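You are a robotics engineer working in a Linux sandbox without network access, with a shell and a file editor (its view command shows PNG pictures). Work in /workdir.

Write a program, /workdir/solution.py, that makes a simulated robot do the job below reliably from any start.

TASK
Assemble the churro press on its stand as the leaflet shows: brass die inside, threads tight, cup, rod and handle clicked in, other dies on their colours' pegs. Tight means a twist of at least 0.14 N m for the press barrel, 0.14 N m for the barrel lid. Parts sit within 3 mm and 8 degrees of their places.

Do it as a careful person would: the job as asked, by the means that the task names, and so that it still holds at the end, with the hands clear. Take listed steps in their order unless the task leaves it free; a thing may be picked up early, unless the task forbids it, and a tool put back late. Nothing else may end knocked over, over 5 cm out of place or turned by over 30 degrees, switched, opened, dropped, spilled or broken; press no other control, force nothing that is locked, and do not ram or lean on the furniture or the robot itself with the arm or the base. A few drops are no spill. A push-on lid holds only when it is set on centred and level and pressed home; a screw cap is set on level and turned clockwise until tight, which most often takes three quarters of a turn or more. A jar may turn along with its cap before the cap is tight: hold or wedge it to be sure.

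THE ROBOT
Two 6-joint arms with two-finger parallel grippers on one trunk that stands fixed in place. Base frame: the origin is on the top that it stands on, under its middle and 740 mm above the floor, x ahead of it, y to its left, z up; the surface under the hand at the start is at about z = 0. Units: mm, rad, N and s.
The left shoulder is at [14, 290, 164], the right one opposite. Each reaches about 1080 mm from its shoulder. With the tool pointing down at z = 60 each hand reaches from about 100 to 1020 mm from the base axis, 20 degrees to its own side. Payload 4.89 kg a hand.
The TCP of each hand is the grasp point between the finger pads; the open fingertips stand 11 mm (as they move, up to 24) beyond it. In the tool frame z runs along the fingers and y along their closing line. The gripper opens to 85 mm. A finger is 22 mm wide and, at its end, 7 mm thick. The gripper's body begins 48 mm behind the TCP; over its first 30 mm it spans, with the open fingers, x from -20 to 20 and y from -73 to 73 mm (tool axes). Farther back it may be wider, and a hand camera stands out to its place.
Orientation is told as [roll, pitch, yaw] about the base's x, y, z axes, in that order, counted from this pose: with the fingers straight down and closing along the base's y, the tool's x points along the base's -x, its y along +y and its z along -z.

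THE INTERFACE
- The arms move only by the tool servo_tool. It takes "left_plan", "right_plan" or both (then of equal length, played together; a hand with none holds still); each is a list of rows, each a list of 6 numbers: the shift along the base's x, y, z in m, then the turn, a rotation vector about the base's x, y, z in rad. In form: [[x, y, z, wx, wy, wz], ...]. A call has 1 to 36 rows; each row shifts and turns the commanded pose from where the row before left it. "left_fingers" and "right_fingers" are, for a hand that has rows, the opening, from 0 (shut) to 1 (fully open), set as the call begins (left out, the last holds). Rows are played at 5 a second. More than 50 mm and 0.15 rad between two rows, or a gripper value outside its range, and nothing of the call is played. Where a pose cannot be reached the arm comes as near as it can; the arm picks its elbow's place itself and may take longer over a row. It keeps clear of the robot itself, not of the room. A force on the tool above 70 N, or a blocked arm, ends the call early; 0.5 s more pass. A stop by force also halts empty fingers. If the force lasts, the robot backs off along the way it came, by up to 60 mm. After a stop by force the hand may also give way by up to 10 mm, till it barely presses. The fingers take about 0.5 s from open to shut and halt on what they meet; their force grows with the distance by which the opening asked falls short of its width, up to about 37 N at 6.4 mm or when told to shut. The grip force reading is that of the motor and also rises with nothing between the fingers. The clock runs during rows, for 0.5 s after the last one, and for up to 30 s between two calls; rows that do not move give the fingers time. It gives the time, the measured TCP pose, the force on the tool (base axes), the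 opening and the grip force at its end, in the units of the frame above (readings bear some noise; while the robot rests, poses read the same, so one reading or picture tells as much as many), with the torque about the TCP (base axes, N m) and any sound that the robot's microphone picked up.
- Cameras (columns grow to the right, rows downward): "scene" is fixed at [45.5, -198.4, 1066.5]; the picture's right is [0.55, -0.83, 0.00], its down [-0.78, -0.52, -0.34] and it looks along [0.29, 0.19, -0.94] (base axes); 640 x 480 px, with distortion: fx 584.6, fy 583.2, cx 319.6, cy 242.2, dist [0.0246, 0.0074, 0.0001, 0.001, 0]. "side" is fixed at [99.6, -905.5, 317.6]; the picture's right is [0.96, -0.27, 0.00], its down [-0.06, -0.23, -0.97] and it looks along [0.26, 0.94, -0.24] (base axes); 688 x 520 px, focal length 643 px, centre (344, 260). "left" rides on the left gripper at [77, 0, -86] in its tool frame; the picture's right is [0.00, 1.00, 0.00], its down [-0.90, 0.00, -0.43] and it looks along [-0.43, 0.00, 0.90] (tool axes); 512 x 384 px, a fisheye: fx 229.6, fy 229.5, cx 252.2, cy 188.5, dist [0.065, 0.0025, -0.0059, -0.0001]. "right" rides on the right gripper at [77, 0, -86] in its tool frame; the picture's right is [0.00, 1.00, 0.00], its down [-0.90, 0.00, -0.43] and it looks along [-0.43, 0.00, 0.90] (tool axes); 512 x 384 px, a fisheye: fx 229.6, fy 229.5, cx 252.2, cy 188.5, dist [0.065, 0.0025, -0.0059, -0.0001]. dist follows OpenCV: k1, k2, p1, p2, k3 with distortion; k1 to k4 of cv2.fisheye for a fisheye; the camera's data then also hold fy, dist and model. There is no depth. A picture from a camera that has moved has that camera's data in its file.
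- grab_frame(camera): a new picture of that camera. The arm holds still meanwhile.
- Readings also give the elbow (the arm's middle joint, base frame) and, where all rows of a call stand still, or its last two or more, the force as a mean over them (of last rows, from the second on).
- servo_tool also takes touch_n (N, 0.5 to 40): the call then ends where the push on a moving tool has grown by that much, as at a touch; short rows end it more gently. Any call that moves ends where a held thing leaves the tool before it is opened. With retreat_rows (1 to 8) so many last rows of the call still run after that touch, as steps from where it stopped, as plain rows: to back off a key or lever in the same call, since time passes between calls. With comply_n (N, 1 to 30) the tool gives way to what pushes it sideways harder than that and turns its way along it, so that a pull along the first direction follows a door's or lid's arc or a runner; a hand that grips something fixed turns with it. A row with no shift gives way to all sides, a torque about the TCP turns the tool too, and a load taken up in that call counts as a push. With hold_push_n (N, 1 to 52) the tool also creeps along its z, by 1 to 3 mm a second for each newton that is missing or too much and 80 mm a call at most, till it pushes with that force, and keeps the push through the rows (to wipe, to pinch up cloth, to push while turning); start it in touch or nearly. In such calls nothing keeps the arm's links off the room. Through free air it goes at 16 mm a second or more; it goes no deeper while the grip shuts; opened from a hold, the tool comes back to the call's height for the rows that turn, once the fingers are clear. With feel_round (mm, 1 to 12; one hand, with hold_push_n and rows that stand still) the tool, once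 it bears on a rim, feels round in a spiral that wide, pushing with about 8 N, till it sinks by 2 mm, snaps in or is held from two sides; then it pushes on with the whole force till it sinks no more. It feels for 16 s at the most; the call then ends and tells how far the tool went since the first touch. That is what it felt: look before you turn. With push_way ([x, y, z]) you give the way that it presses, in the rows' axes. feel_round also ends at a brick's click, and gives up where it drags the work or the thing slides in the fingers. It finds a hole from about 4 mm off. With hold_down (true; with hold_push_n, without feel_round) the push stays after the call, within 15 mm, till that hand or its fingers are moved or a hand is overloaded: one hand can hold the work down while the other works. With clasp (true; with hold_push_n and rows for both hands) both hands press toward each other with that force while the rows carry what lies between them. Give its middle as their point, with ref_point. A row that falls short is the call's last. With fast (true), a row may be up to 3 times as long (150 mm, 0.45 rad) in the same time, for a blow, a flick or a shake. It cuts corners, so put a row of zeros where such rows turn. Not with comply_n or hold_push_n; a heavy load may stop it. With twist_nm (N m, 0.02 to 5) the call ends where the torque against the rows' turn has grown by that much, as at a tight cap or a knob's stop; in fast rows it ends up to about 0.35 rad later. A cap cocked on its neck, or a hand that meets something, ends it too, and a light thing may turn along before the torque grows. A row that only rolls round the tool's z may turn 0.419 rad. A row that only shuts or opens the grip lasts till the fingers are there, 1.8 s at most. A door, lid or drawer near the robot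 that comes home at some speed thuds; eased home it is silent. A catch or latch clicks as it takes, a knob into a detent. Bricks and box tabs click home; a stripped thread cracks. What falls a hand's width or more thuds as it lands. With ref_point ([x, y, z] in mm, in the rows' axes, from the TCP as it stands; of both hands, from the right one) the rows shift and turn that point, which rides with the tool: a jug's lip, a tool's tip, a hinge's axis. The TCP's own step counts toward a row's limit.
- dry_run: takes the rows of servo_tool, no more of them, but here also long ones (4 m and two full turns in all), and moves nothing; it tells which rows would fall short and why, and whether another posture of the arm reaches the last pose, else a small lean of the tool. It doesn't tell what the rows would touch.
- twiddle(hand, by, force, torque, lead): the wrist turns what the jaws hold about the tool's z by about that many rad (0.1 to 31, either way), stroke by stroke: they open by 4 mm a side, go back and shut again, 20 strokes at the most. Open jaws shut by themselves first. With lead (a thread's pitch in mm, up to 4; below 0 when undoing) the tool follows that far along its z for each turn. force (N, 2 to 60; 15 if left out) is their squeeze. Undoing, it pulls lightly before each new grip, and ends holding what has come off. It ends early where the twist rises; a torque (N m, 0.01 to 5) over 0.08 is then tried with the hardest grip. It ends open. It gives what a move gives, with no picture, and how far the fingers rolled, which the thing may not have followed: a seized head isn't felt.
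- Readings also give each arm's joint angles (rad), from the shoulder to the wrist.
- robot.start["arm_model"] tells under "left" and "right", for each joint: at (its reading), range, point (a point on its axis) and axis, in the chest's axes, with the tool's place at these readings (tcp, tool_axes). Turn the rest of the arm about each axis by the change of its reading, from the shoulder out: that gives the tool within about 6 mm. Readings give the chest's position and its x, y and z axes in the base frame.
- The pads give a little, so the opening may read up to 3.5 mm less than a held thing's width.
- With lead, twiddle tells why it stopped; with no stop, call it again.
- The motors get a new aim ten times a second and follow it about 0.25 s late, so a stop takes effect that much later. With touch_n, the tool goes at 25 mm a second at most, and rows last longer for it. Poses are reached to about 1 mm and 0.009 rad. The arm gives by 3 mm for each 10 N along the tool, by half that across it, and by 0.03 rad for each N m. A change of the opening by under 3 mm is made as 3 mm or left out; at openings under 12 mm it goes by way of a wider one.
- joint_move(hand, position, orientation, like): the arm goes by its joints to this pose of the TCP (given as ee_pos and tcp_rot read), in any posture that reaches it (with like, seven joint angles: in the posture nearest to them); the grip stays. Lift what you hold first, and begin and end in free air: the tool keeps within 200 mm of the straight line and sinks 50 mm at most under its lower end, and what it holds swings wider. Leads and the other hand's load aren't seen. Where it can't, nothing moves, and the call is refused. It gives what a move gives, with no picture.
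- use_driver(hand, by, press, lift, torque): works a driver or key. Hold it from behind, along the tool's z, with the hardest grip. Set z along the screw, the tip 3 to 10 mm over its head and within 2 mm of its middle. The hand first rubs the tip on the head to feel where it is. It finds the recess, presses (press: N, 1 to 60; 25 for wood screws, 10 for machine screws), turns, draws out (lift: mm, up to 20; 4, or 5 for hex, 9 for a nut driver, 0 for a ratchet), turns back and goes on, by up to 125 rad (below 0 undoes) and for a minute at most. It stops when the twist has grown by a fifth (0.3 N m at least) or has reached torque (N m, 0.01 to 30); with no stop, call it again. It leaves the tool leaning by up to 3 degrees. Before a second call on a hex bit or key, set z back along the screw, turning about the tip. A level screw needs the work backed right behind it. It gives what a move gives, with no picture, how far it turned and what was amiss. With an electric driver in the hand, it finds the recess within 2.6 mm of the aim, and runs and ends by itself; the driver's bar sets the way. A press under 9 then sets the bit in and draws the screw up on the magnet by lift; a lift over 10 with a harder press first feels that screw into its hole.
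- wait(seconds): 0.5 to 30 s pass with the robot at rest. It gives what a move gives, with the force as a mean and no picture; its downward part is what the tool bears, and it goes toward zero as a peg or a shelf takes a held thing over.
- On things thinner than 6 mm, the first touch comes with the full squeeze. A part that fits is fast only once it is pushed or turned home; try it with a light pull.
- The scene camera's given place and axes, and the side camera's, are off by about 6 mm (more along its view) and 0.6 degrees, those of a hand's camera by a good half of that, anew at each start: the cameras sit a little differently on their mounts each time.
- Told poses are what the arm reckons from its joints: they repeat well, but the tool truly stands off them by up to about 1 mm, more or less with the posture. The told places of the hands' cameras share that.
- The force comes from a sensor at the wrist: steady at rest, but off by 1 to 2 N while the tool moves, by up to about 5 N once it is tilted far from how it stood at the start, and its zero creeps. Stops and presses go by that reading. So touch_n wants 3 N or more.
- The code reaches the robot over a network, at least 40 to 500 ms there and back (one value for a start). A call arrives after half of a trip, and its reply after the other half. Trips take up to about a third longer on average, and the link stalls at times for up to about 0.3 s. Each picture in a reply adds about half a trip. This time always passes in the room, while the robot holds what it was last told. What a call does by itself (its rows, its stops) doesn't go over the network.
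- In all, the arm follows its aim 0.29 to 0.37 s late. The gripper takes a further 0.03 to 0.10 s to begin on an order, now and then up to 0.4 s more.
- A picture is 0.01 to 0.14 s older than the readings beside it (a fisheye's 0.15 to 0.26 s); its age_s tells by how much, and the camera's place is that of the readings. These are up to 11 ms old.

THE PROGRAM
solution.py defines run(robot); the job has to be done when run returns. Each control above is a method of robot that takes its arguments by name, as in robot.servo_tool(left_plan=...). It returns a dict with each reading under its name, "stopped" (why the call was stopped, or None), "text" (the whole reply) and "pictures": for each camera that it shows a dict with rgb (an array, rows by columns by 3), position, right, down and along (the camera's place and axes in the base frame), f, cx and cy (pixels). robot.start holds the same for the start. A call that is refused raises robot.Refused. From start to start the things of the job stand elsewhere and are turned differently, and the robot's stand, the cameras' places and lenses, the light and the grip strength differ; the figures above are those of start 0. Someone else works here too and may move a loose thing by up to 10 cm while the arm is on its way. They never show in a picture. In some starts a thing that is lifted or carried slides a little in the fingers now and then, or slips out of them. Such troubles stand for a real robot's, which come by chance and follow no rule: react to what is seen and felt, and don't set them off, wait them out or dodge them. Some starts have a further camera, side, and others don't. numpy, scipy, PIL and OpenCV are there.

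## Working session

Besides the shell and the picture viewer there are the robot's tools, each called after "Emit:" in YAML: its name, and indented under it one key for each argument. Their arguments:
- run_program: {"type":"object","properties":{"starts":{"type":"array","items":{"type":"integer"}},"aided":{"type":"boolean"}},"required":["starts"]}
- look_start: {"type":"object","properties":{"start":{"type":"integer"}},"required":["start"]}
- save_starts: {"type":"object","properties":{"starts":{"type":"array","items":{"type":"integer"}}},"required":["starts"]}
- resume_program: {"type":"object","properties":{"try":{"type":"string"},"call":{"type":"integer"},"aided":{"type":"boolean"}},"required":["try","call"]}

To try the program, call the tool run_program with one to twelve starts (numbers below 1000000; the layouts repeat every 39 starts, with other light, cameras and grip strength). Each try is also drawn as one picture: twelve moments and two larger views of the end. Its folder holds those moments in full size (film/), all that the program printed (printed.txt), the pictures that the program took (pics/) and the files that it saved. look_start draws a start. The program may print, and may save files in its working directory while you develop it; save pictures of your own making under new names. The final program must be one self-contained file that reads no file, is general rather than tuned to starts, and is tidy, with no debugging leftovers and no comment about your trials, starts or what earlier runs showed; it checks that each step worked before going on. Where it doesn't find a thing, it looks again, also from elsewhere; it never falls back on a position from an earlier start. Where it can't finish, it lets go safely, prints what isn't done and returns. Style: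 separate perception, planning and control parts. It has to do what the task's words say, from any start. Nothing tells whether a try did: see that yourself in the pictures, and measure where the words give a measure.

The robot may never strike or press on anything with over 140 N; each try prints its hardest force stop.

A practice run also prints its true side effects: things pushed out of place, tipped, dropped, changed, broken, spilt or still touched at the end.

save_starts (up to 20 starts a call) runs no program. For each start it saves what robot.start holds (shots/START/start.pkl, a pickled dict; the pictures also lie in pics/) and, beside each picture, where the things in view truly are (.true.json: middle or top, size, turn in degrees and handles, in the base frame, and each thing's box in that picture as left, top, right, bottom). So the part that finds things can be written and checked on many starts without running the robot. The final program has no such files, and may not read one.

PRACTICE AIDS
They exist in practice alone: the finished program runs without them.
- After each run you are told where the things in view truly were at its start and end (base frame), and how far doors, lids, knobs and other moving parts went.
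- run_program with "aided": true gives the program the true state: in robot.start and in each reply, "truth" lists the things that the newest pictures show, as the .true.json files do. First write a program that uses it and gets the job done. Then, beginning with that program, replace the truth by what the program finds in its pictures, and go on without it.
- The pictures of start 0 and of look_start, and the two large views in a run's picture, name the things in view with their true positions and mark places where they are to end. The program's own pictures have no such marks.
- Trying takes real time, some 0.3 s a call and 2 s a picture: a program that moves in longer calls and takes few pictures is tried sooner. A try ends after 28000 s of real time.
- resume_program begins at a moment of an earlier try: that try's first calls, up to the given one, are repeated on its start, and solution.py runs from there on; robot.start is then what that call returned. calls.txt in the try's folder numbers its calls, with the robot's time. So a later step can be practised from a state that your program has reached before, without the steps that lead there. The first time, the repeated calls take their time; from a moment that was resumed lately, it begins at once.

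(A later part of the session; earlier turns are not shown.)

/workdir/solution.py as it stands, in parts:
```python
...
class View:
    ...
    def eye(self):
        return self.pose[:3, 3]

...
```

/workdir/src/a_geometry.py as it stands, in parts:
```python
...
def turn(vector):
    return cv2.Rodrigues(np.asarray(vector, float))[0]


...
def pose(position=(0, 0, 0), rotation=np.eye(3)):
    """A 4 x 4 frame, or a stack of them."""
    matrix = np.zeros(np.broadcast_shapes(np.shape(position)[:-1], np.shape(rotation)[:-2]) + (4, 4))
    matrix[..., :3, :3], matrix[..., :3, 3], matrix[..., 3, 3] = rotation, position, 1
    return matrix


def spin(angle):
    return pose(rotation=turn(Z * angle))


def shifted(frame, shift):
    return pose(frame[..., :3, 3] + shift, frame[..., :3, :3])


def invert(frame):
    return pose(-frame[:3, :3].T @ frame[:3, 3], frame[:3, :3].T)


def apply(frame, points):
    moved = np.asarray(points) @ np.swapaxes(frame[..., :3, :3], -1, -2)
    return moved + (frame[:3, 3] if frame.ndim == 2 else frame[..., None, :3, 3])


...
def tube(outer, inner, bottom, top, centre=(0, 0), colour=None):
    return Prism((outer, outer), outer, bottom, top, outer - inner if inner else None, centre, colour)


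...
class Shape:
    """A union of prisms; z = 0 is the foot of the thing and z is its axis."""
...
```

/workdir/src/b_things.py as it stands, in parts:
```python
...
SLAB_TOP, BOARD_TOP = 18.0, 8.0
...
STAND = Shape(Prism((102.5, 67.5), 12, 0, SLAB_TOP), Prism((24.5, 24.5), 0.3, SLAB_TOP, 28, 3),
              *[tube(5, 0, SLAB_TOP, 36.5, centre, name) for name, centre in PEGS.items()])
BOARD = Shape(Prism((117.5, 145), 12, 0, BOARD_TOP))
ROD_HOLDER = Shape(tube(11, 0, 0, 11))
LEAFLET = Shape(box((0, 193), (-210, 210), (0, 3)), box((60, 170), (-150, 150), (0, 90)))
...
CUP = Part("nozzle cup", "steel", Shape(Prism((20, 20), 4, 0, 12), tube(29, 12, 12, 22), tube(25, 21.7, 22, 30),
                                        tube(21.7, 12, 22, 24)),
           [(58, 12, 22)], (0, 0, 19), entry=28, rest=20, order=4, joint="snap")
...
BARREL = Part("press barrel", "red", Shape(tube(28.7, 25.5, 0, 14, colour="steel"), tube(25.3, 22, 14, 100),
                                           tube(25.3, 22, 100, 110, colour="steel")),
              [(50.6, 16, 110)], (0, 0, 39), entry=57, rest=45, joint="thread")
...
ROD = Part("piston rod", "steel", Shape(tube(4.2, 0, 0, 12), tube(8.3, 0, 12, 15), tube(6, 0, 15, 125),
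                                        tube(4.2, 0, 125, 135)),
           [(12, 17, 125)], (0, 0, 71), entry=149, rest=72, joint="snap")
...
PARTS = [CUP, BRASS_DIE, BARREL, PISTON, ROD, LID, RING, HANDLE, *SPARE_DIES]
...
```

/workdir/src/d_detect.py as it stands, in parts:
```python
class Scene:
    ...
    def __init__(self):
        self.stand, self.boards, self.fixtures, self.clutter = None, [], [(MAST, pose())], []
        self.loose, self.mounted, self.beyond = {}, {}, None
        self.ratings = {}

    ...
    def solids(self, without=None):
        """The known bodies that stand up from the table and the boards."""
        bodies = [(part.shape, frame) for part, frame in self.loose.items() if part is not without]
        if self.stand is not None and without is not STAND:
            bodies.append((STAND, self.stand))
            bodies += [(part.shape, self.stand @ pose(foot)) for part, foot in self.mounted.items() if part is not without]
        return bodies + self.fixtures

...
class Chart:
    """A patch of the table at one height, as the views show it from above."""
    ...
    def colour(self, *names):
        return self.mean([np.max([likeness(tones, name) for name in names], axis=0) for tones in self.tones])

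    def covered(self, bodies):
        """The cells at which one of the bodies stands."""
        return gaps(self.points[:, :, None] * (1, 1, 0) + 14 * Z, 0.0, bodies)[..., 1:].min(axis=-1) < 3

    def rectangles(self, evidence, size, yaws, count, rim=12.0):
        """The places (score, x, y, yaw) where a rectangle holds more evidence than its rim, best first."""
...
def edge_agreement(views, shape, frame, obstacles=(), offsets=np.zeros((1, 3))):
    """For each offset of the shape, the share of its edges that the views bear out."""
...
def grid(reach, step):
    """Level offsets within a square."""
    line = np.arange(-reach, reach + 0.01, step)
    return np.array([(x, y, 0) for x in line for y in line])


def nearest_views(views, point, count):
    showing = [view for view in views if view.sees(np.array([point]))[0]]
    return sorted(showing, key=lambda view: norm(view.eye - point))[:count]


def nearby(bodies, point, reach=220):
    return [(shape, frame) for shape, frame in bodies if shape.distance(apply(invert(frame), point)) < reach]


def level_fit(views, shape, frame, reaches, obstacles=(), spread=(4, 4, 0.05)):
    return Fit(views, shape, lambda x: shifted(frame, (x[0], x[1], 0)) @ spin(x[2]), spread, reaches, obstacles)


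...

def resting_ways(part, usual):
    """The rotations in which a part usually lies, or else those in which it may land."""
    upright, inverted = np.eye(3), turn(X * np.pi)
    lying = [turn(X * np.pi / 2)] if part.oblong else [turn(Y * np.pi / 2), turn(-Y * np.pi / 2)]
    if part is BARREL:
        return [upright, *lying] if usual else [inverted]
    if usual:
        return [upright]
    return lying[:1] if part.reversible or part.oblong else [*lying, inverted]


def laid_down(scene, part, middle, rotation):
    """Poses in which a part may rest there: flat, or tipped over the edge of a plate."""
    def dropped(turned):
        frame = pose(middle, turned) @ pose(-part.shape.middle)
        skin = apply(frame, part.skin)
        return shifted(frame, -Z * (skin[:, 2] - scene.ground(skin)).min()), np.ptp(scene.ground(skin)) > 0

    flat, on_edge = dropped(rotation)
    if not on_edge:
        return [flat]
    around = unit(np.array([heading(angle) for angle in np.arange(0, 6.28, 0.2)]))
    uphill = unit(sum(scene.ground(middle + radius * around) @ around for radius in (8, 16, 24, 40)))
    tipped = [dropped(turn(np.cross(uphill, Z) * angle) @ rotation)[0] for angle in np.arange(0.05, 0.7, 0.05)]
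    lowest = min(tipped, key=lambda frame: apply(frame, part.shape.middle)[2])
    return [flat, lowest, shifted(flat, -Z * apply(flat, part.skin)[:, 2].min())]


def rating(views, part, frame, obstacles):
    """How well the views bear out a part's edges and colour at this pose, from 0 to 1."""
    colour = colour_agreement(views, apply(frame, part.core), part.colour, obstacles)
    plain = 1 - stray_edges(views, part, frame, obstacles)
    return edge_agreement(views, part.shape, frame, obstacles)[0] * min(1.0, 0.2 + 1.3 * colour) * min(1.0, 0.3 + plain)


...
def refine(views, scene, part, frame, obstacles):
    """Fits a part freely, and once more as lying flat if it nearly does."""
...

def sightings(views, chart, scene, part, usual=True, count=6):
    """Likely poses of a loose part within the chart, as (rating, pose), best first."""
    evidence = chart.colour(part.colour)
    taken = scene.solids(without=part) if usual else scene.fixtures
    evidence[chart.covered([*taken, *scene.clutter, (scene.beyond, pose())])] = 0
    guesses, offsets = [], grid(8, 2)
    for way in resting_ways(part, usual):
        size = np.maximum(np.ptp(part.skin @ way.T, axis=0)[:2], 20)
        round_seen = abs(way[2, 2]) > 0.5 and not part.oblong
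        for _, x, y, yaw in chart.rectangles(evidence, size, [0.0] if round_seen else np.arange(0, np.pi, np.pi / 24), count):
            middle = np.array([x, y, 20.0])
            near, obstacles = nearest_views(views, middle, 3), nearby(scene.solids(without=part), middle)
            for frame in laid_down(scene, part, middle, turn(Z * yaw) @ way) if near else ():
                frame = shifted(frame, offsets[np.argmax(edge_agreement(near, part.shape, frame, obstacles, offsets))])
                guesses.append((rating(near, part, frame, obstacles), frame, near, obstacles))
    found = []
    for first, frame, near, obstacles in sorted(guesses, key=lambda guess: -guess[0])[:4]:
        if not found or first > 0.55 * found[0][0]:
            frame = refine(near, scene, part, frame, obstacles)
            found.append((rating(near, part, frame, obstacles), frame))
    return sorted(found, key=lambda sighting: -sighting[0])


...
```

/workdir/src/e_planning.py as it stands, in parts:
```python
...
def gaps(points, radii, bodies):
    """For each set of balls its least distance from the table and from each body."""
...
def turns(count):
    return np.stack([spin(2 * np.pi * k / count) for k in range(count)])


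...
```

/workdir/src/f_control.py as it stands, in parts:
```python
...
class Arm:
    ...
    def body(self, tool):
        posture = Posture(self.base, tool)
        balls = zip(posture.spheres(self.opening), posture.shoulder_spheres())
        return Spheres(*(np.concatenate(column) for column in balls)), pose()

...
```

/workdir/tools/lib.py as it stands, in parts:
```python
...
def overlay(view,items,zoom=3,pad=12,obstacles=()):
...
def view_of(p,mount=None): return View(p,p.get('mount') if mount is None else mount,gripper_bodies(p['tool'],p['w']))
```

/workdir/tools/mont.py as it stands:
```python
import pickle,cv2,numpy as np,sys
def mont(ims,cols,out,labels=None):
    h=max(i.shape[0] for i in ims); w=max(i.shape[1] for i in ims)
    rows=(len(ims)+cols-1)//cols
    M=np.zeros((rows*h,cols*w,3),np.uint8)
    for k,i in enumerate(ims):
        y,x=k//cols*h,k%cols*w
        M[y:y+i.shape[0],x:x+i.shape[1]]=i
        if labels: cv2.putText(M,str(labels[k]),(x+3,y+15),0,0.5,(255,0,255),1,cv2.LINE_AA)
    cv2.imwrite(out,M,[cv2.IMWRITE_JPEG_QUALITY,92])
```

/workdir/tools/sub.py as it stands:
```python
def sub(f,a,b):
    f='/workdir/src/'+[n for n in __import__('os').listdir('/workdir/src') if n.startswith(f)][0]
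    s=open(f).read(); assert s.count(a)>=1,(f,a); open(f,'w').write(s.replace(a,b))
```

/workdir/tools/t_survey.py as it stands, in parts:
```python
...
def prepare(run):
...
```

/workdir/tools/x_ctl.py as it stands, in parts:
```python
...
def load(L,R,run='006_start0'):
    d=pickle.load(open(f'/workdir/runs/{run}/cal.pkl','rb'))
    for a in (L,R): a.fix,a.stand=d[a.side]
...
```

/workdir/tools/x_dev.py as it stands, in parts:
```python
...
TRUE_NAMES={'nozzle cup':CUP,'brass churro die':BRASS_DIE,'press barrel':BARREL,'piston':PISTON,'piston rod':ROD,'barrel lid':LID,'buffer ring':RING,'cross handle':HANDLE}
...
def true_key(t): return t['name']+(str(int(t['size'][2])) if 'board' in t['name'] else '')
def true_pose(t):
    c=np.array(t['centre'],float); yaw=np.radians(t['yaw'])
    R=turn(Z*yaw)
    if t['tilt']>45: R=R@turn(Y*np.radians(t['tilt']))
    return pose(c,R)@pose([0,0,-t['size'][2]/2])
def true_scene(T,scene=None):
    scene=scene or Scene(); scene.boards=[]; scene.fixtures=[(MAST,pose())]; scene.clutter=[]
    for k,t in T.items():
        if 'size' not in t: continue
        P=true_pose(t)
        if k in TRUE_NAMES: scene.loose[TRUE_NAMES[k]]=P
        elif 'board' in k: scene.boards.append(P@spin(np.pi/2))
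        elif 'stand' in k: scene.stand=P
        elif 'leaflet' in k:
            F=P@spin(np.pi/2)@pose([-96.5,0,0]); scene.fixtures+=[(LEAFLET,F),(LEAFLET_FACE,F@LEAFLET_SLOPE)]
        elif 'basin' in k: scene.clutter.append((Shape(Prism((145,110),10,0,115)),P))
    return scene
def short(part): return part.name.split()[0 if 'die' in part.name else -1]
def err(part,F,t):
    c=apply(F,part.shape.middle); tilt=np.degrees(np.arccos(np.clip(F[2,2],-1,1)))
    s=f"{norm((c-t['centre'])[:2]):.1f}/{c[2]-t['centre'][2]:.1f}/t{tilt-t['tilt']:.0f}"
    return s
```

View /workdir/view/a.jpg

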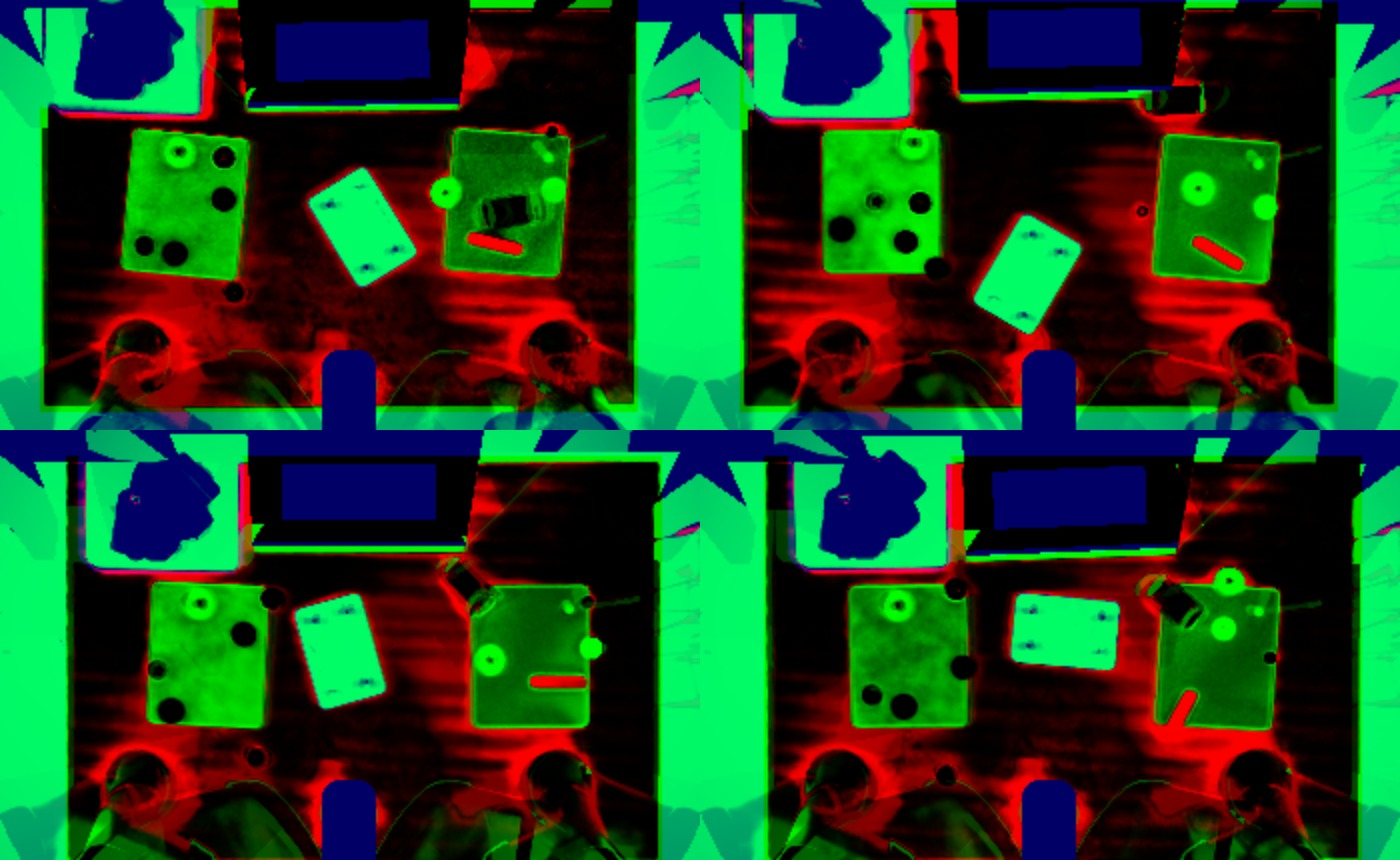

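```bash
cd /workdir; cat > /tmp/e.py <<'E'
import sys; sys.path.insert(0,'/workdir/tools')
from sub import sub
sub('d_','''    evidence = chart.colour(part.colour)
''','''    evidence = chart.colour(part.colour) * (1 - chart.colour("board"))
''')
sub('d_','''        return gaps(self.points[:, :, None] * (1, 1, 0) + 14 * Z, 0.0, bodies)[..., 1:].min(axis=-1) < 3''','''        return gaps(self.points[:, :, None] * (1, 1, 0) + [2 * Z, 14 * Z], 0.0, bodies)[..., 1:].min(axis=-1) < 3''')
E
python3 /tmp/e.py; python3 tools/t_survey.py 017_start1 017_start3 017_start4 017_start6
```

```text
017_start1 stand [ 1.67 -1.68] 0.5 1.2s leaflet [ 0.49 -0.64] 0.1 boards 0.6 0.6 1.6s
    red 0.69 0.5/0.0/t0 | green 0.67 0.6/0.0/t0 | blue 0.72 0.9/0.0/t0 | black 0.62 0.4/0.0/t0 | brass 0.61 0.7/0.0/t0 | piston 0.53 0.4/0.0/t0 | ring 0.50 0.8/-1.7/t1 | cup 0.60 0.9/0.0/t0 | barrel 0.53 1.0/-2.9/t1 | rod 0.32 390.2/-54.4/t91 | lid 0.77 0.8/2.7/t4 | handle 0.61 0.8/0.0/t0 9.8s
017_start3 stand [-3.72  0.69] -0.3 1.3s leaflet [ 2.49 -0.64] 0.1 boards 0.7 0.5 1.8s
    red 0.73 0.6/0.0/t0 | green 0.68 1.1/-0.8/t7 | blue 0.73 0.7/0.0/t0 | black 0.61 0.8/0.0/t0 | brass 0.62 0.8/0.0/t0 | piston 0.53 0.7/0.0/t0 | ring 0.63 0.5/0.0/t0 | cup 0.58 0.7/0.0/t0 | barrel 0.42 1.3/0.6/t1 | piston rod NONE | lid 0.84 0.8/-0.5/t0 | handle 0.65 0.9/0.0/t0 11.6s
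017_start4 stand [-1.27 -2.08] -0.4 1.2s leaflet [ 0.5 -0. ] 0.0 boards 0.4 0.9 1.8s
    red 0.68 0.8/0.0/t0 | green 0.69 0.4/0.0/t0 | blue 0.71 0.5/0.0/t0 | black 0.60 1.2/0.0/t0 | brass 0.57 2.8/1.4/t-16 | piston 0.56 0.6/2.6/t-6 | ring 0.52 1.2/0.0/t0 | cup 0.62 0.8/0.0/t0 | barrel 0.55 0.7/0.8/t0 | rod 0.41 482.8/-56.0/t90 | lid 0.80 1.1/-0.5/t0 | handle 0.74 1.3/0.0/t0 10.6s
017_start6 stand [-1.75  3.6 ] 0.1 1.4s leaflet [ 2.45 -0.27] 0.3 boards 0.4 1.7 1.8s
    red 0.63 0.2/0.0/t0 | green 0.69 0.7/0.0/t0 | blue 0.70 0.6/0.0/t0 | black 0.64 0.7/0.0/t0 | brass 0.51 0.8/0.0/t0 | piston 0.55 0.5/0.0/t0 | ring 0.64 1.2/0.0/t0 | cup 0.63 0.2/0.0/t0 | barrel 0.56 2.1/-0.3/t2 | rod 0.33 479.0/-54.3/t92 | lid 0.56 2.3/1.2/t-2 | handle 0.59 0.4/0.0/t0 11.4s
```

```bash
cd /workdir; cat > /tmp/t.py <<'E'
exec(open('/workdir/tools/lib.py').read())
import json
def truth(n):
    T={}
    for f in glob.glob(f'/workdir/shots/{n}/pics/*.true.json'):
        d=json.load(open(f)); d=d if isinstance(d,list) else d.get('things',d)
        for t in d: T[true_key(t)]=t
    return T
for n in range(29):
    T=truth(n); sc=true_scene(T)
    b=[k for k in T if 'board' in k]
    if ROD in sc.loose:
        r=sc.loose[ROD][:3,3]
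        k=[k for k in b if T[k]['size'][2]>10]
        if k:
            F=true_pose(T[k[0]])@spin(np.pi/2)
            gapb={short(p):gaps(apply(f,p.skin),0.,sc.clutter)[1:].min() if sc.clutter else None for p,f in sc.loose.items()}
            print(n,k,apply(invert(F),r),T[k[0]]['yaw'],T['piston rod']['tilt'],{k:round(v) for k,v in gapb.items() if v is not None and v<30})
E
python3 /tmp/t.py
```

```text
0 ['churro press board19'] [ 94.06 -75.18   8.  ] -93.0 0 {}
1 ['churro press board19'] [ 94.5  -75.59   8.  ] -94.0 0 {}
2 ['churro press board19'] [ 95. -75.   8.] -90.0 0 {}
3 ['churro press board19'] [ 95.81 -73.93   8.  ] -95.0 0 {}
5 ['churro press board19'] [ 94.71 -74.66   8.  ] -89.0 0 {}
6 ['churro press board19'] [ 96.36 -73.46   8.  ] -94.0 0 {}
7 ['churro press board19'] [ 95.64 -75.41   8.  ] -84.0 0 {}
8 ['churro press board19'] [ 94.41 -75.54   8.  ] -96.0 0 {}
9 ['churro press board19'] [ 94.14 -76.51   8.  ] -80.0 0 {}
11 ['churro press board19'] [ 94.44 -75.59   8.  ] -98.0 0 {}
12 ['churro press board19'] [ 94.67 -74.74   8.  ] -92.0 0 {}
14 ['churro press board19'] [ 94.7  -75.74   8.  ] -92.0 0 {}
15 ['churro press board19'] [ 93.99 -76.1    8.  ] -95.0 0 {}
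16 ['churro press board19'] [ 95. -75.   8.] -90.0 0 {}
17 ['churro press board19'] [ 95. -75.   8.] -90.0 0 {}
18 ['churro press board19'] [ 95. -75.   8.] -90.0 0 {}
19 ['churro press board19'] [ 95.39 -75.48   8.  ] -78.0 0 {}
20 ['churro press board19'] [ 96.01 -74.08   8.  ] -93.0 0 {}
21 ['churro press board19'] [ 95. -75.   8.] -90.0 0 {}
22 ['churro press board19'] [ 95. -75.   8.] -90.0 0 {}
23 ['churro press board19'] [ 94.65 -74.96   8.  ] -102.0 0 {}
24 ['churro press board19'] [ 94.67 -74.74   8.  ] -92.0 0 {}
25 ['churro press board19'] [ 95. -76.   8.] -90.0 0 {}
26 ['churro press board19'] [ 95.46 -74.38   8.  ] -88.0 0 {}
27 ['churro press board19'] [ 94.5  -75.59   8.  ] -94.0 0 {}
28 ['churro press board19'] [ 95. -75.   8.] -90.0 0 {}
```

```bash
cd /workdir; cat > /tmp/e.py <<'E'
import sys; sys.path.insert(0,'/workdir/tools')
from sub import sub
s=open('/workdir/src/d_detect.py').read()
a=s.index('def resting_ways'); b=s.index('def laid_down')
s=s[:a]+'''def resting_ways(part, tumbled):
    """The rotations in which a part is laid out, and those in which it may land if it has tumbled."""
    upright, inverted = np.eye(3), turn(X * np.pi)
    lying = [turn(X * np.pi / 2)] if part.oblong else [turn(Y * np.pi / 2), turn(-Y * np.pi / 2)]
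    if part is ROD:
        return lying if tumbled else []
    if not tumbled:
        return [upright, *lying] if part is BARREL else [upright]
    return [upright, lying[0]] if part.reversible else [upright, *lying, inverted]


'''+s[b:]
a=s.index('def sightings')
s=s[:a]+'''def guesses(chart, scene, part):
    """Rough poses of a part, where the chart shows a patch of its colour and size."""
    tumbled = part in scene.tumbled
    taken = [body for body in scene.solids(without=part) if not (tumbled and body[0] is STAND)]
    evidence = chart.colour(part.colour) * (1 - chart.colour("board"))
    evidence[chart.covered([*taken, *scene.clutter, (scene.beyond, pose())])] = 0
    for way in resting_ways(part, tumbled):
        size = np.maximum(np.ptp(part.skin @ way.T, axis=0)[:2], 16)
        yaws = [0.0] if abs(way[2, 2]) > 0.5 and not part.oblong else np.arange(0, np.pi, np.pi / 24)
        for _, x, y, yaw in chart.rectangles(evidence, size, yaws, 5):
            yield from laid_down(scene, part, np.array([x, y, 20.0]), turn(Z * yaw) @ way)
    if part is ROD:
        yield from (board @ half @ pose(HOLDER_PLACE) for board in scene.boards for half in turns(2))


def sightings(views, chart, scene, part):
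    """Fitted poses of a loose part, as (rating, pose)."""
    rough, offsets = [], grid(8, 2)
    for frame in guesses(chart, scene, part):
        middle = apply(frame, part.shape.middle)
        near, obstacles = nearest_views(views, middle, 3), nearby(scene.solids(without=part), middle)
        if near:
            frame = shifted(frame, offsets[np.argmax(edge_agreement(near, part.shape, frame, obstacles, offsets))])
            rough.append((rating(near, part, frame, obstacles), frame, near, obstacles))
    rough.sort(key=lambda guess: -guess[0])
    found = []
    for first, frame, near, obstacles in rough[:6]:
        if first > 0.5 * rough[0][0]:
            frame = refine(near, scene, part, frame, obstacles)
            found.append((rating(near, part, frame, obstacles), frame))
    return found


def find_parts(views, scene, parts, **patch):
    """Enters in the scene those of the parts that the views show, the clearest first."""
    chart = Chart(views, 16, obstacles=scene.fixtures, **patch)
    for part in parts:
        scene.loose.pop(part, None)
    for least in (0.45, 0.22):
        found = [(*sighting, part) for part in parts if part not in scene.loose
                 for sighting in sightings(views, chart, scene, part)]
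        for score, frame, part in sorted(found, key=lambda sighting: -sighting[0]):
            if score > least and part not in scene.loose and gaps(apply(frame, part.core), 0.0, scene.solids())[1:].min() > -1.5:
                scene.loose[part] = frame
                scene.ratings[part] = score
'''
open('/workdir/src/d_detect.py','w').write(s)
sub('d_','self.ratings = {}','self.tumbled, self.ratings = set(), {}')
sub('b_','ROD_HOLDER = Shape(tube(11, 0, 0, 11))','HOLDER, HOLDER_PLACE = Shape(tube(11, 7, 0, 11)), (95, -75, BOARD_TOP)')
E
python3 /tmp/e.py
cat > tools/t_close.py <<'E'
exec(open('/workdir/tools/t_survey.py').read().split("if __name__")[0])
ims=[]
for run in sys.argv[1:]:
    S,T,sc,SV,M,ch,ts=prepare(run)
    find_parts(SV,sc,PARTS); out=[]
    print('   survey',' | '.join(f"{short(p)} {sc.ratings[p]:.2f} {err(p,sc.loose[p],T[k])}" if p in sc.loose else k+' NONE' for k,p in TRUE_NAMES.items()))
    for tumbled in (0,1):
      out=[]; t=time.time(); sc.tumbled=set(PARTS) if tumbled else set()
      for k,part in TRUE_NAMES.items():
        V=[view_of(p,M[p['side']]) for p in S if p['tag']==part.name][:2]
        if not V: continue
        find_parts(V,sc,[part],centre=T[k]['centre'],half=(140,140))
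        out.append(f"{short(part)} {sc.ratings[part]:.2f} {err(part,sc.loose[part],T[k])}" if part in sc.loose else k+' NONE')
        if part in (BARREL,) and part in sc.loose and not tumbled: ims+=[overlay(v,[(part.shape,sc.loose[part])],zoom=300) for v in V]
      print('   close',' | '.join(out),f'{time.time()-t:.1f}s',flush=True)
    V=[view_of(p,M[p['side']]) for p in S if p['tag']==CUP.name]
    ims+=[overlay(v,[(Shape(tube(29,0,12,12.01)),ts.loose[CUP])],zoom=300,pad=20) for v in V]
mont(ims,6,'view/a.jpg')
E
python3 tools/t_close.py 017_start1 017_start3 017_start4 017_start6
```

```text
017_start1 stand [ 1.67 -1.68] 0.5 1.4s leaflet [ 0.49 -0.64] 0.1 boards 0.6 0.6 1.6s
   survey cup 0.60 0.9/0.0/t0 | brass 0.61 0.7/0.0/t0 | barrel 0.53 1.0/-2.9/t1 | piston 0.53 0.4/0.0/t0 | piston rod NONE | lid 0.77 0.8/2.7/t4 | ring 0.50 0.8/-1.7/t1 | handle 0.61 0.8/0.0/t0 | black 0.62 0.4/0.0/t0 | blue 0.72 0.9/0.0/t0 | green 0.69 0.6/0.0/t0 | red 0.69 0.5/0.0/t0
   close cup 0.59 1.1/0.0/t0 | brass 0.69 0.8/0.0/t0 | barrel 0.63 0.5/-0.6/t1 | piston 0.66 1.0/0.0/t0 | piston rod NONE | lid 0.68 0.7/-0.1/t-1 | ring 0.54 0.5/-1.4/t-1 | handle 0.61 0.8/0.0/t0 | black 0.61 0.8/0.0/t0 | blue 0.74 1.0/0.0/t0 | green 0.66 0.5/0.0/t0 | red 0.78 0.4/0.0/t0 3.9s
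   close cup 0.59 1.1/0.0/t0 | brass 0.69 0.8/0.0/t0 | barrel 0.63 0.5/-0.6/t1 | piston 0.66 1.0/0.0/t0 | piston rod NONE | lid 0.68 0.7/-0.1/t-1 | ring 0.54 0.5/-1.4/t-1 | handle 0.61 0.8/0.0/t180 | black 0.61 0.8/0.0/t0 | blue 0.74 1.0/0.0/t0 | green 0.66 0.5/0.0/t0 | red 0.78 0.4/0.0/t0 10.4s
017_start3 stand [-3.72  0.69] -0.3 1.4s leaflet [ 2.49 -0.64] 0.1 boards 0.7 0.5 1.6s
   survey cup 0.58 0.7/0.0/t0 | brass 0.62 0.8/0.0/t0 | barrel 0.42 1.3/0.6/t1 | piston 0.53 0.7/0.0/t0 | piston rod NONE | lid 0.84 0.8/-0.5/t0 | ring 0.63 0.5/0.0/t0 | handle 0.65 0.9/0.0/t0 | black 0.61 0.8/0.0/t0 | blue 0.73 0.7/0.0/t0 | green 0.68 1.1/-0.8/t7 | red 0.73 0.6/0.0/t0
   close cup 0.64 1.1/0.0/t0 | brass 0.69 0.8/0.0/t0 | barrel 0.55 1.0/-1.2/t2 | piston 0.64 0.6/0.0/t0 | piston rod NONE | lid 0.74 0.8/-0.5/t0 | ring 0.63 0.6/0.0/t0 | handle 0.58 1.4/0.0/t0 | black 0.56 1.1/0.0/t0 | blue 0.70 0.7/0.0/t0 | green 0.66 0.8/0.0/t0 | red 0.79 0.8/0.0/t0 4.1s
   close cup 0.64 1.1/0.0/t0 | brass 0.69 0.8/0.0/t0 | barrel 0.55 1.0/-1.2/t2 | piston 0.64 0.6/0.0/t0 | piston rod NONE | lid 0.74 0.8/-0.5/t0 | ring 0.63 0.6/0.0/t0 | handle 0.58 1.3/0.0/t180 | black 0.56 1.1/0.0/t0 | blue 0.70 0.7/0.0/t0 | green 0.66 0.8/0.0/t0 | red 0.79 0.8/0.0/t0 9.4s
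017_start4 stand [-1.27 -2.08] -0.4 1.4s leaflet [ 0.5 -0. ] 0.0 boards 0.4 0.9 2.0s
   survey cup 0.62 0.8/0.0/t0 | brass 0.57 2.8/1.4/t-16 | barrel 0.55 0.7/0.8/t0 | piston 0.56 0.6/2.6/t-6 | piston rod NONE | lid 0.80 1.1/-0.5/t0 | ring 0.52 1.2/0.0/t0 | handle 0.74 1.3/0.0/t0 | black 0.60 1.2/0.0/t0 | blue 0.71 0.5/0.0/t0 | green 0.69 0.4/0.0/t0 | red 0.68 0.8/0.0/t0
   close cup 0.65 0.9/0.0/t0 | brass 0.59 0.4/0.1/t-1 | barrel 0.51 1.5/-1.4/t-2 | piston 0.61 1.5/0.6/t-0 | piston rod NONE | lid 0.75 1.2/-0.5/t0 | ring 0.54 1.8/0.0/t0 | handle 0.66 1.0/0.0/t0 | black 0.57 1.3/0.0/t0 | blue 0.71 0.9/0.0/t0 | green 0.65 0.2/0.0/t0 | red 0.73 0.7/0.0/t0 5.2s
   close cup 0.65 0.9/0.0/t0 | brass 0.59 0.4/0.1/t-1 | barrel 0.51 1.5/-1.4/t-2 | piston 0.61 1.5/0.6/t-0 | piston rod NONE | lid 0.75 1.2/-0.5/t0 | ring 0.54 1.8/0.0/t0 | handle 0.66 1.0/0.0/t0 | black 0.57 1.3/0.0/t0 | blue 0.71 0.9/0.0/t0 | green 0.65 0.2/0.0/t0 | red 0.73 0.7/0.0/t0 12.6s
017_start6 stand [-1.75  3.6 ] 0.1 1.4s leaflet [ 2.45 -0.27] 0.3 boards 0.4 1.7 1.8s
   survey cup 0.63 0.2/0.0/t0 | brass 0.51 0.8/0.0/t0 | barrel 0.56 2.1/-0.3/t2 | piston 0.55 0.5/0.0/t0 | piston rod NONE | lid 0.56 2.3/1.2/t-2 | ring 0.64 1.2/0.0/t0 | handle 0.59 0.4/0.0/t0 | black 0.64 0.7/0.0/t0 | blue 0.70 0.6/0.0/t0 | green 0.69 0.7/0.0/t0 | red 0.63 0.2/0.0/t0
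   close cup 0.57 0.4/0.0/t0 | brass 0.59 0.8/0.0/t0 | barrel 0.55 3.6/-1.1/t-0 | piston 0.70 0.5/0.0/t0 | piston rod NONE | lid 0.60 1.2/-0.3/t0 | ring 0.62 1.2/0.0/t0 | handle 0.56 0.7/0.0/t0 | black 0.52 1.0/0.0/t0 | blue 0.72 0.4/0.0/t0 | green 0.67 0.6/0.0/t0 | red 0.75 0.3/0.0/t0 5.3s
   close cup 0.57 0.4/0.0/t0 | brass 0.59 0.8/0.0/t0 | barrel 0.55 3.6/-1.1/t-0 | piston 0.70 0.5/0.0/t0 | piston rod NONE | lid 0.60 1.2/-0.3/t0 | ring 0.62 1.2/0.0/t0 | handle 0.57 0.8/0.0/t180 | black 0.52 1.0/0.0/t0 | blue 0.72 0.4/0.0/t0 | green 0.67 0.6/0.0/t0 | red 0.75 0.3/0.0/t0 12.9s
```

View /workdir/view/a.jpg

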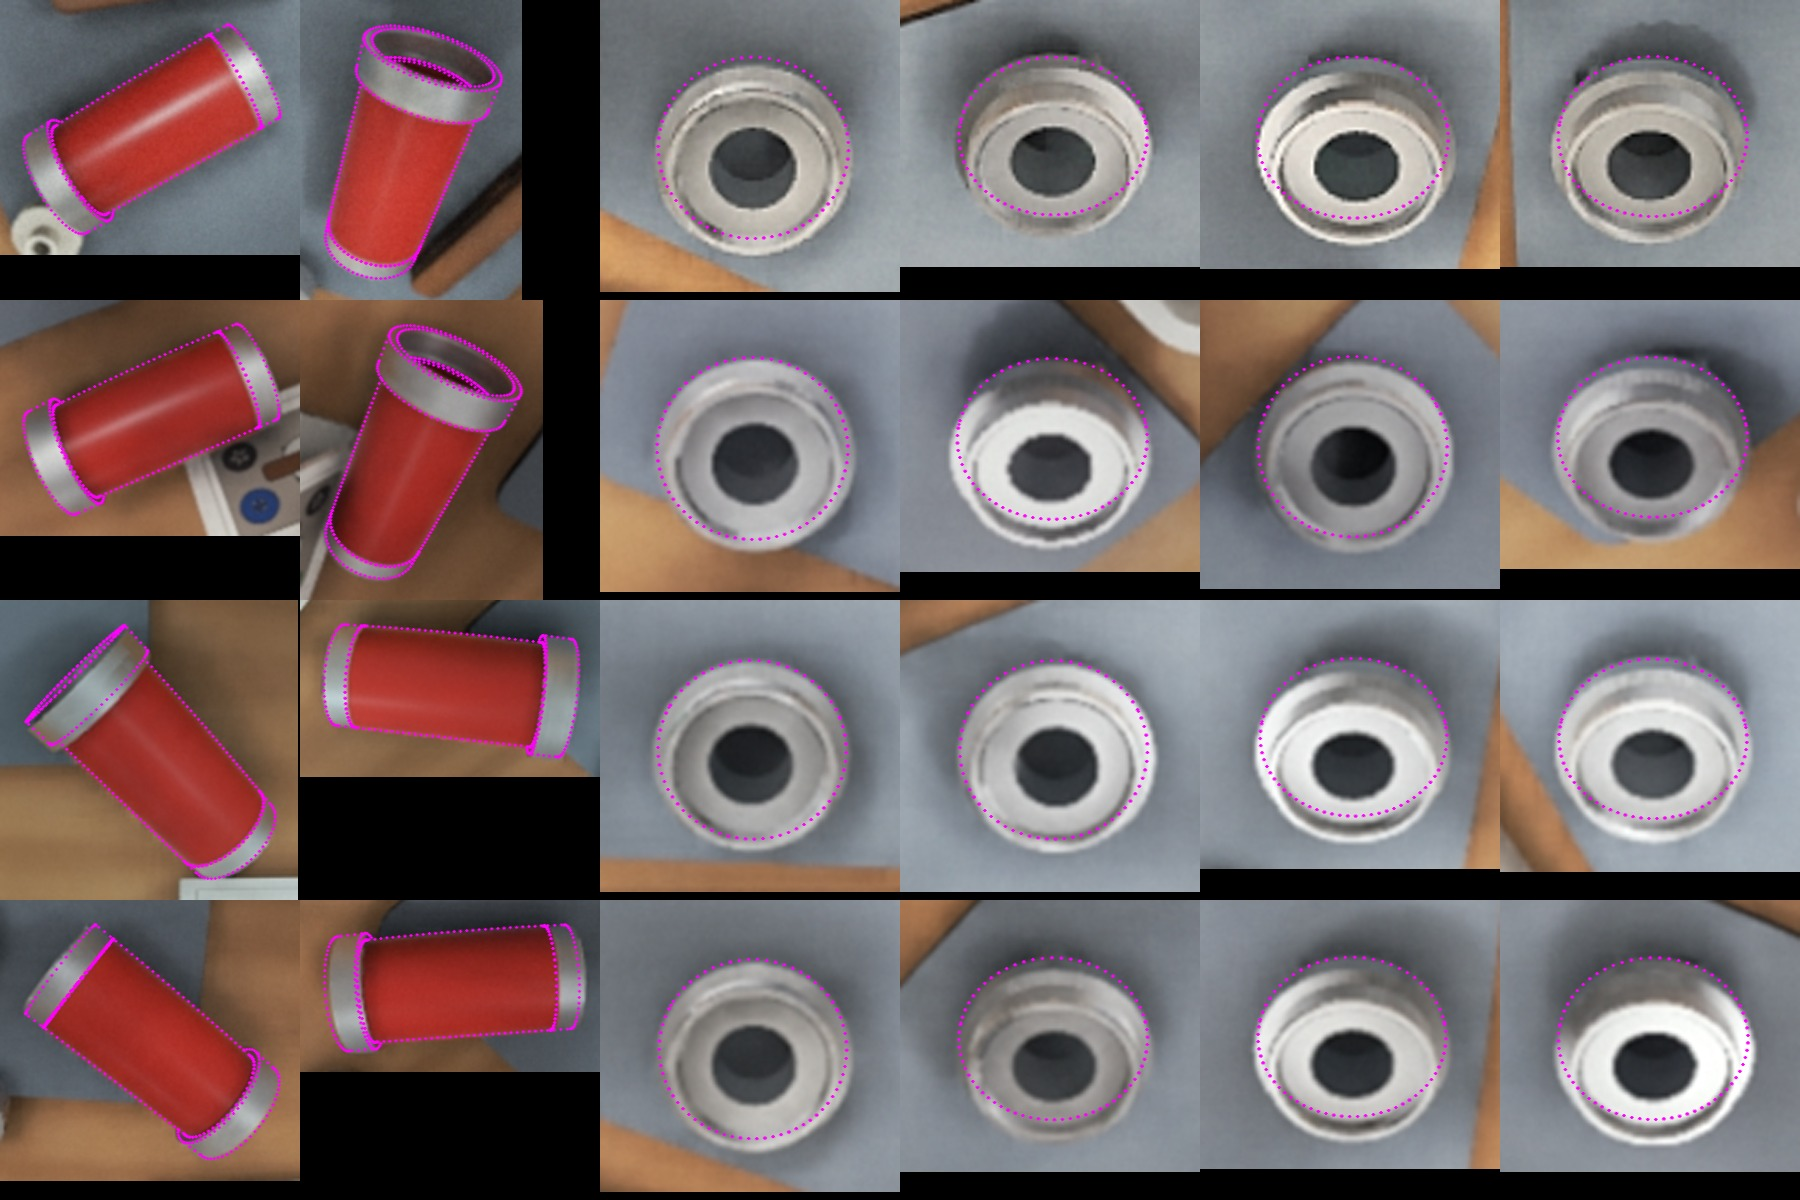

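```bash
cd /workdir; cat > /tmp/t.py <<'E'
exec(open('/workdir/tools/t_survey.py').read().split("if __name__")[0])
ims=[]
for run in ['017_start1','017_start3','017_start4','017_start6']:
    S,T,sc,SV,M,ch,ts=prepare(run)
    c=Chart(SV,16,obstacles=sc.fixtures)
    print([g[:3,3] for g in guesses(c,sc,ROD)],ts.loose[ROD][:3,3])
    print([(round(s,2),f[:3,3]) for s,f in sightings(SV,c,sc,ROD)])
    V=[view_of(p,M[p['side']]) for p in S if p['tag']==BARREL.name][:2]
    c=Chart(V,16,obstacles=sc.fixtures,centre=T['press barrel']['centre'],half=(140,140))
    f=sightings(V,c,sc,BARREL)
    print([(round(s,2),f[:3,2]) for s,f in f])
    F=max(f,key=lambda p:p[0])[1]
    for G in (F,F@pose(Z*114,turn(X*np.pi))):
        G=refine(V,sc,BARREL,G,[]); print(round(rating(V,BARREL,G,[]),2),level_fit(V,BARREL.shape,G,(1.5,),spread=(.1,.1,1e-4)).support,G[:3,2],err(BARREL,G,T['press barrel']))
E
python3 /tmp/t.py
```

```text
017_start1 stand [ 1.67 -1.68] 0.5 1.6s leaflet [ 0.49 -0.64] 0.1 boards 0.6 0.6 1.9s
[array([453.08, 416.16,   8.  ]), array([285.91, 241.07,   8.  ]), array([ 455.74, -227.  ,    8.  ]), array([ 291.43, -404.77,    8.  ])] [ 462.  -398.     8.5]
[(np.float64(0.08), array([464.84, 431.29,   8.15]))]
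[(np.float64(0.63), array([-0.14,  0.99, -0.06])), (np.float64(0.45), array([ 0.14, -0.99,  0.04]))]
0.63 0.6177346110343933 [-0.14  0.99 -0.06] 0.5/-0.8/t1
0.45 0.4854924976825714 [ 0.14 -0.99  0.04] 2.5/-1.4/t-5
017_start3 stand [-3.72  0.69] -0.3 1.5s leaflet [ 2.49 -0.64] 0.1 boards 0.7 0.5 1.8s
[array([ 443.24, -246.8 ,    8.  ]), array([ 278.  , -423.71,    8.  ]), array([449.39, 430.1 ,   8.  ]), array([299.54, 239.99,   8.  ])] [ 449.  -417.     8.5]
[(np.float64(0.1), array([295.25, 254.89,   9.15]))]
[(np.float64(0.55), array([-0.03,  1.  , -0.07])), (np.float64(0.33), array([ 0.1 , -0.99,  0.09]))]
0.55 0.5530528426170349 [-0.03  1.   -0.07] 1.0/-1.2/t2
0.37 0.3844083547592163 [ 0.04 -1.    0.05] 1.9/-1.6/t-5
017_start4 stand [-1.27 -2.08] -0.4 1.3s leaflet [ 0.5 -0. ] 0.0 boards 0.4 0.9 2.0s
[array([407.  , 374.14,   8.  ]), array([248.57, 191.11,   8.  ]), array([ 399.12, -269.05,    8.  ]), array([ 249.81, -459.59,    8.  ])] [ 420.  -440.     8.5]
[(np.float64(0.12), array([ 398.91, -260.76,    8.73]))]
[(np.float64(0.51), array([ 0.74,  0.66, -0.11])), (np.float64(0.42), array([-0.74, -0.67,  0.12])), (np.float64(0.25), array([ 0.7 ,  0.71, -0.01])), (np.float64(0.51), array([ 0.75,  0.66, -0.11])), (np.float64(0.41), array([-0.73, -0.67,  0.1 ])), (np.float64(0.42), array([-0.74, -0.67,  0.12]))]
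0.51 0.6230380535125732 [ 0.74  0.66 -0.11] 1.5/-1.4/t-2
0.41 0.4294971227645874 [-0.74 -0.66  0.11] 2.8/-1.8/t-14
017_start6 stand [-1.75  3.6 ] 0.1 1.2s leaflet [ 2.45 -0.27] 0.3 boards 0.4 1.7 1.7s
[array([399.32, 376.91,   8.  ]), array([251.82, 184.96,   8.  ]), array([ 405.  , -247.85,    8.  ]), array([ 243.92, -428.54,    8.  ])] [ 414.  -419.     8.5]
[(np.float64(0.11), array([388.48, 392.07,   8.34])), (np.float64(0.01), array([ 403.43, -261.99,    8.69]))]
[(np.float64(0.52), array([-0.64, -0.77,  0.01])), (np.float64(0.55), array([-0.64, -0.77,  0.  ])), (np.float64(0.55), array([-0.64, -0.77,  0.  ])), (np.float64(0.5), array([ 0.64,  0.77, -0.  ])), (np.float64(0.49), array([ 0.64,  0.77, -0.  ])), (np.float64(0.49), array([ 0.64,  0.77, -0.  ]))]
0.55 0.6160213351249695 [-0.64 -0.77  0.  ] 3.6/-1.0/t-0
0.49 0.581964910030365 [ 0.64  0.77 -0.  ] 0.6/-0.7/t0
```

```bash
cd /workdir; sed -i 's/(95, -75, BOARD_TOP)/(75, 95, BOARD_TOP)/' src/b_things.py; sed -i "s/scene.boards.append(P@spin(np.pi\/2))/scene.boards.append(P)/" tools/x_dev.py; cat > /tmp/t.py <<'E'
exec(open('/workdir/tools/t_survey.py').read().split("if __name__")[0])
ims=[]
for run in ['017_start6','017_start4']:
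    S,T,sc,SV,M,ch,ts=prepare(run)
    V=[view_of(p,M[p['side']]) for p in S if p['tag']==BARREL.name][:2]
    c=Chart(V,16,obstacles=sc.fixtures,centre=T['press barrel']['centre'],half=(140,140))
    f=sightings(V,c,sc,BARREL)
    F=max(f,key=lambda p:p[0])[1]
    for v in V:
      for G in (F,F@pose(Z*114,turn(X*np.pi))):
        G=refine(V,sc,BARREL,G,[]); ims.append(overlay(v,[(BARREL.shape,G)],zoom=480))
mont(ims,4,'view/a.jpg')
E
python3 /tmp/t.py
```

```text
017_start6 stand [-1.75  3.6 ] 0.1 1.4s leaflet [ 2.45 -0.27] 0.3 boards 0.4 1.7 1.8s
017_start4 stand [-1.27 -2.08] -0.4 1.3s leaflet [ 0.5 -0. ] 0.0 boards 0.4 0.9 1.7s
```

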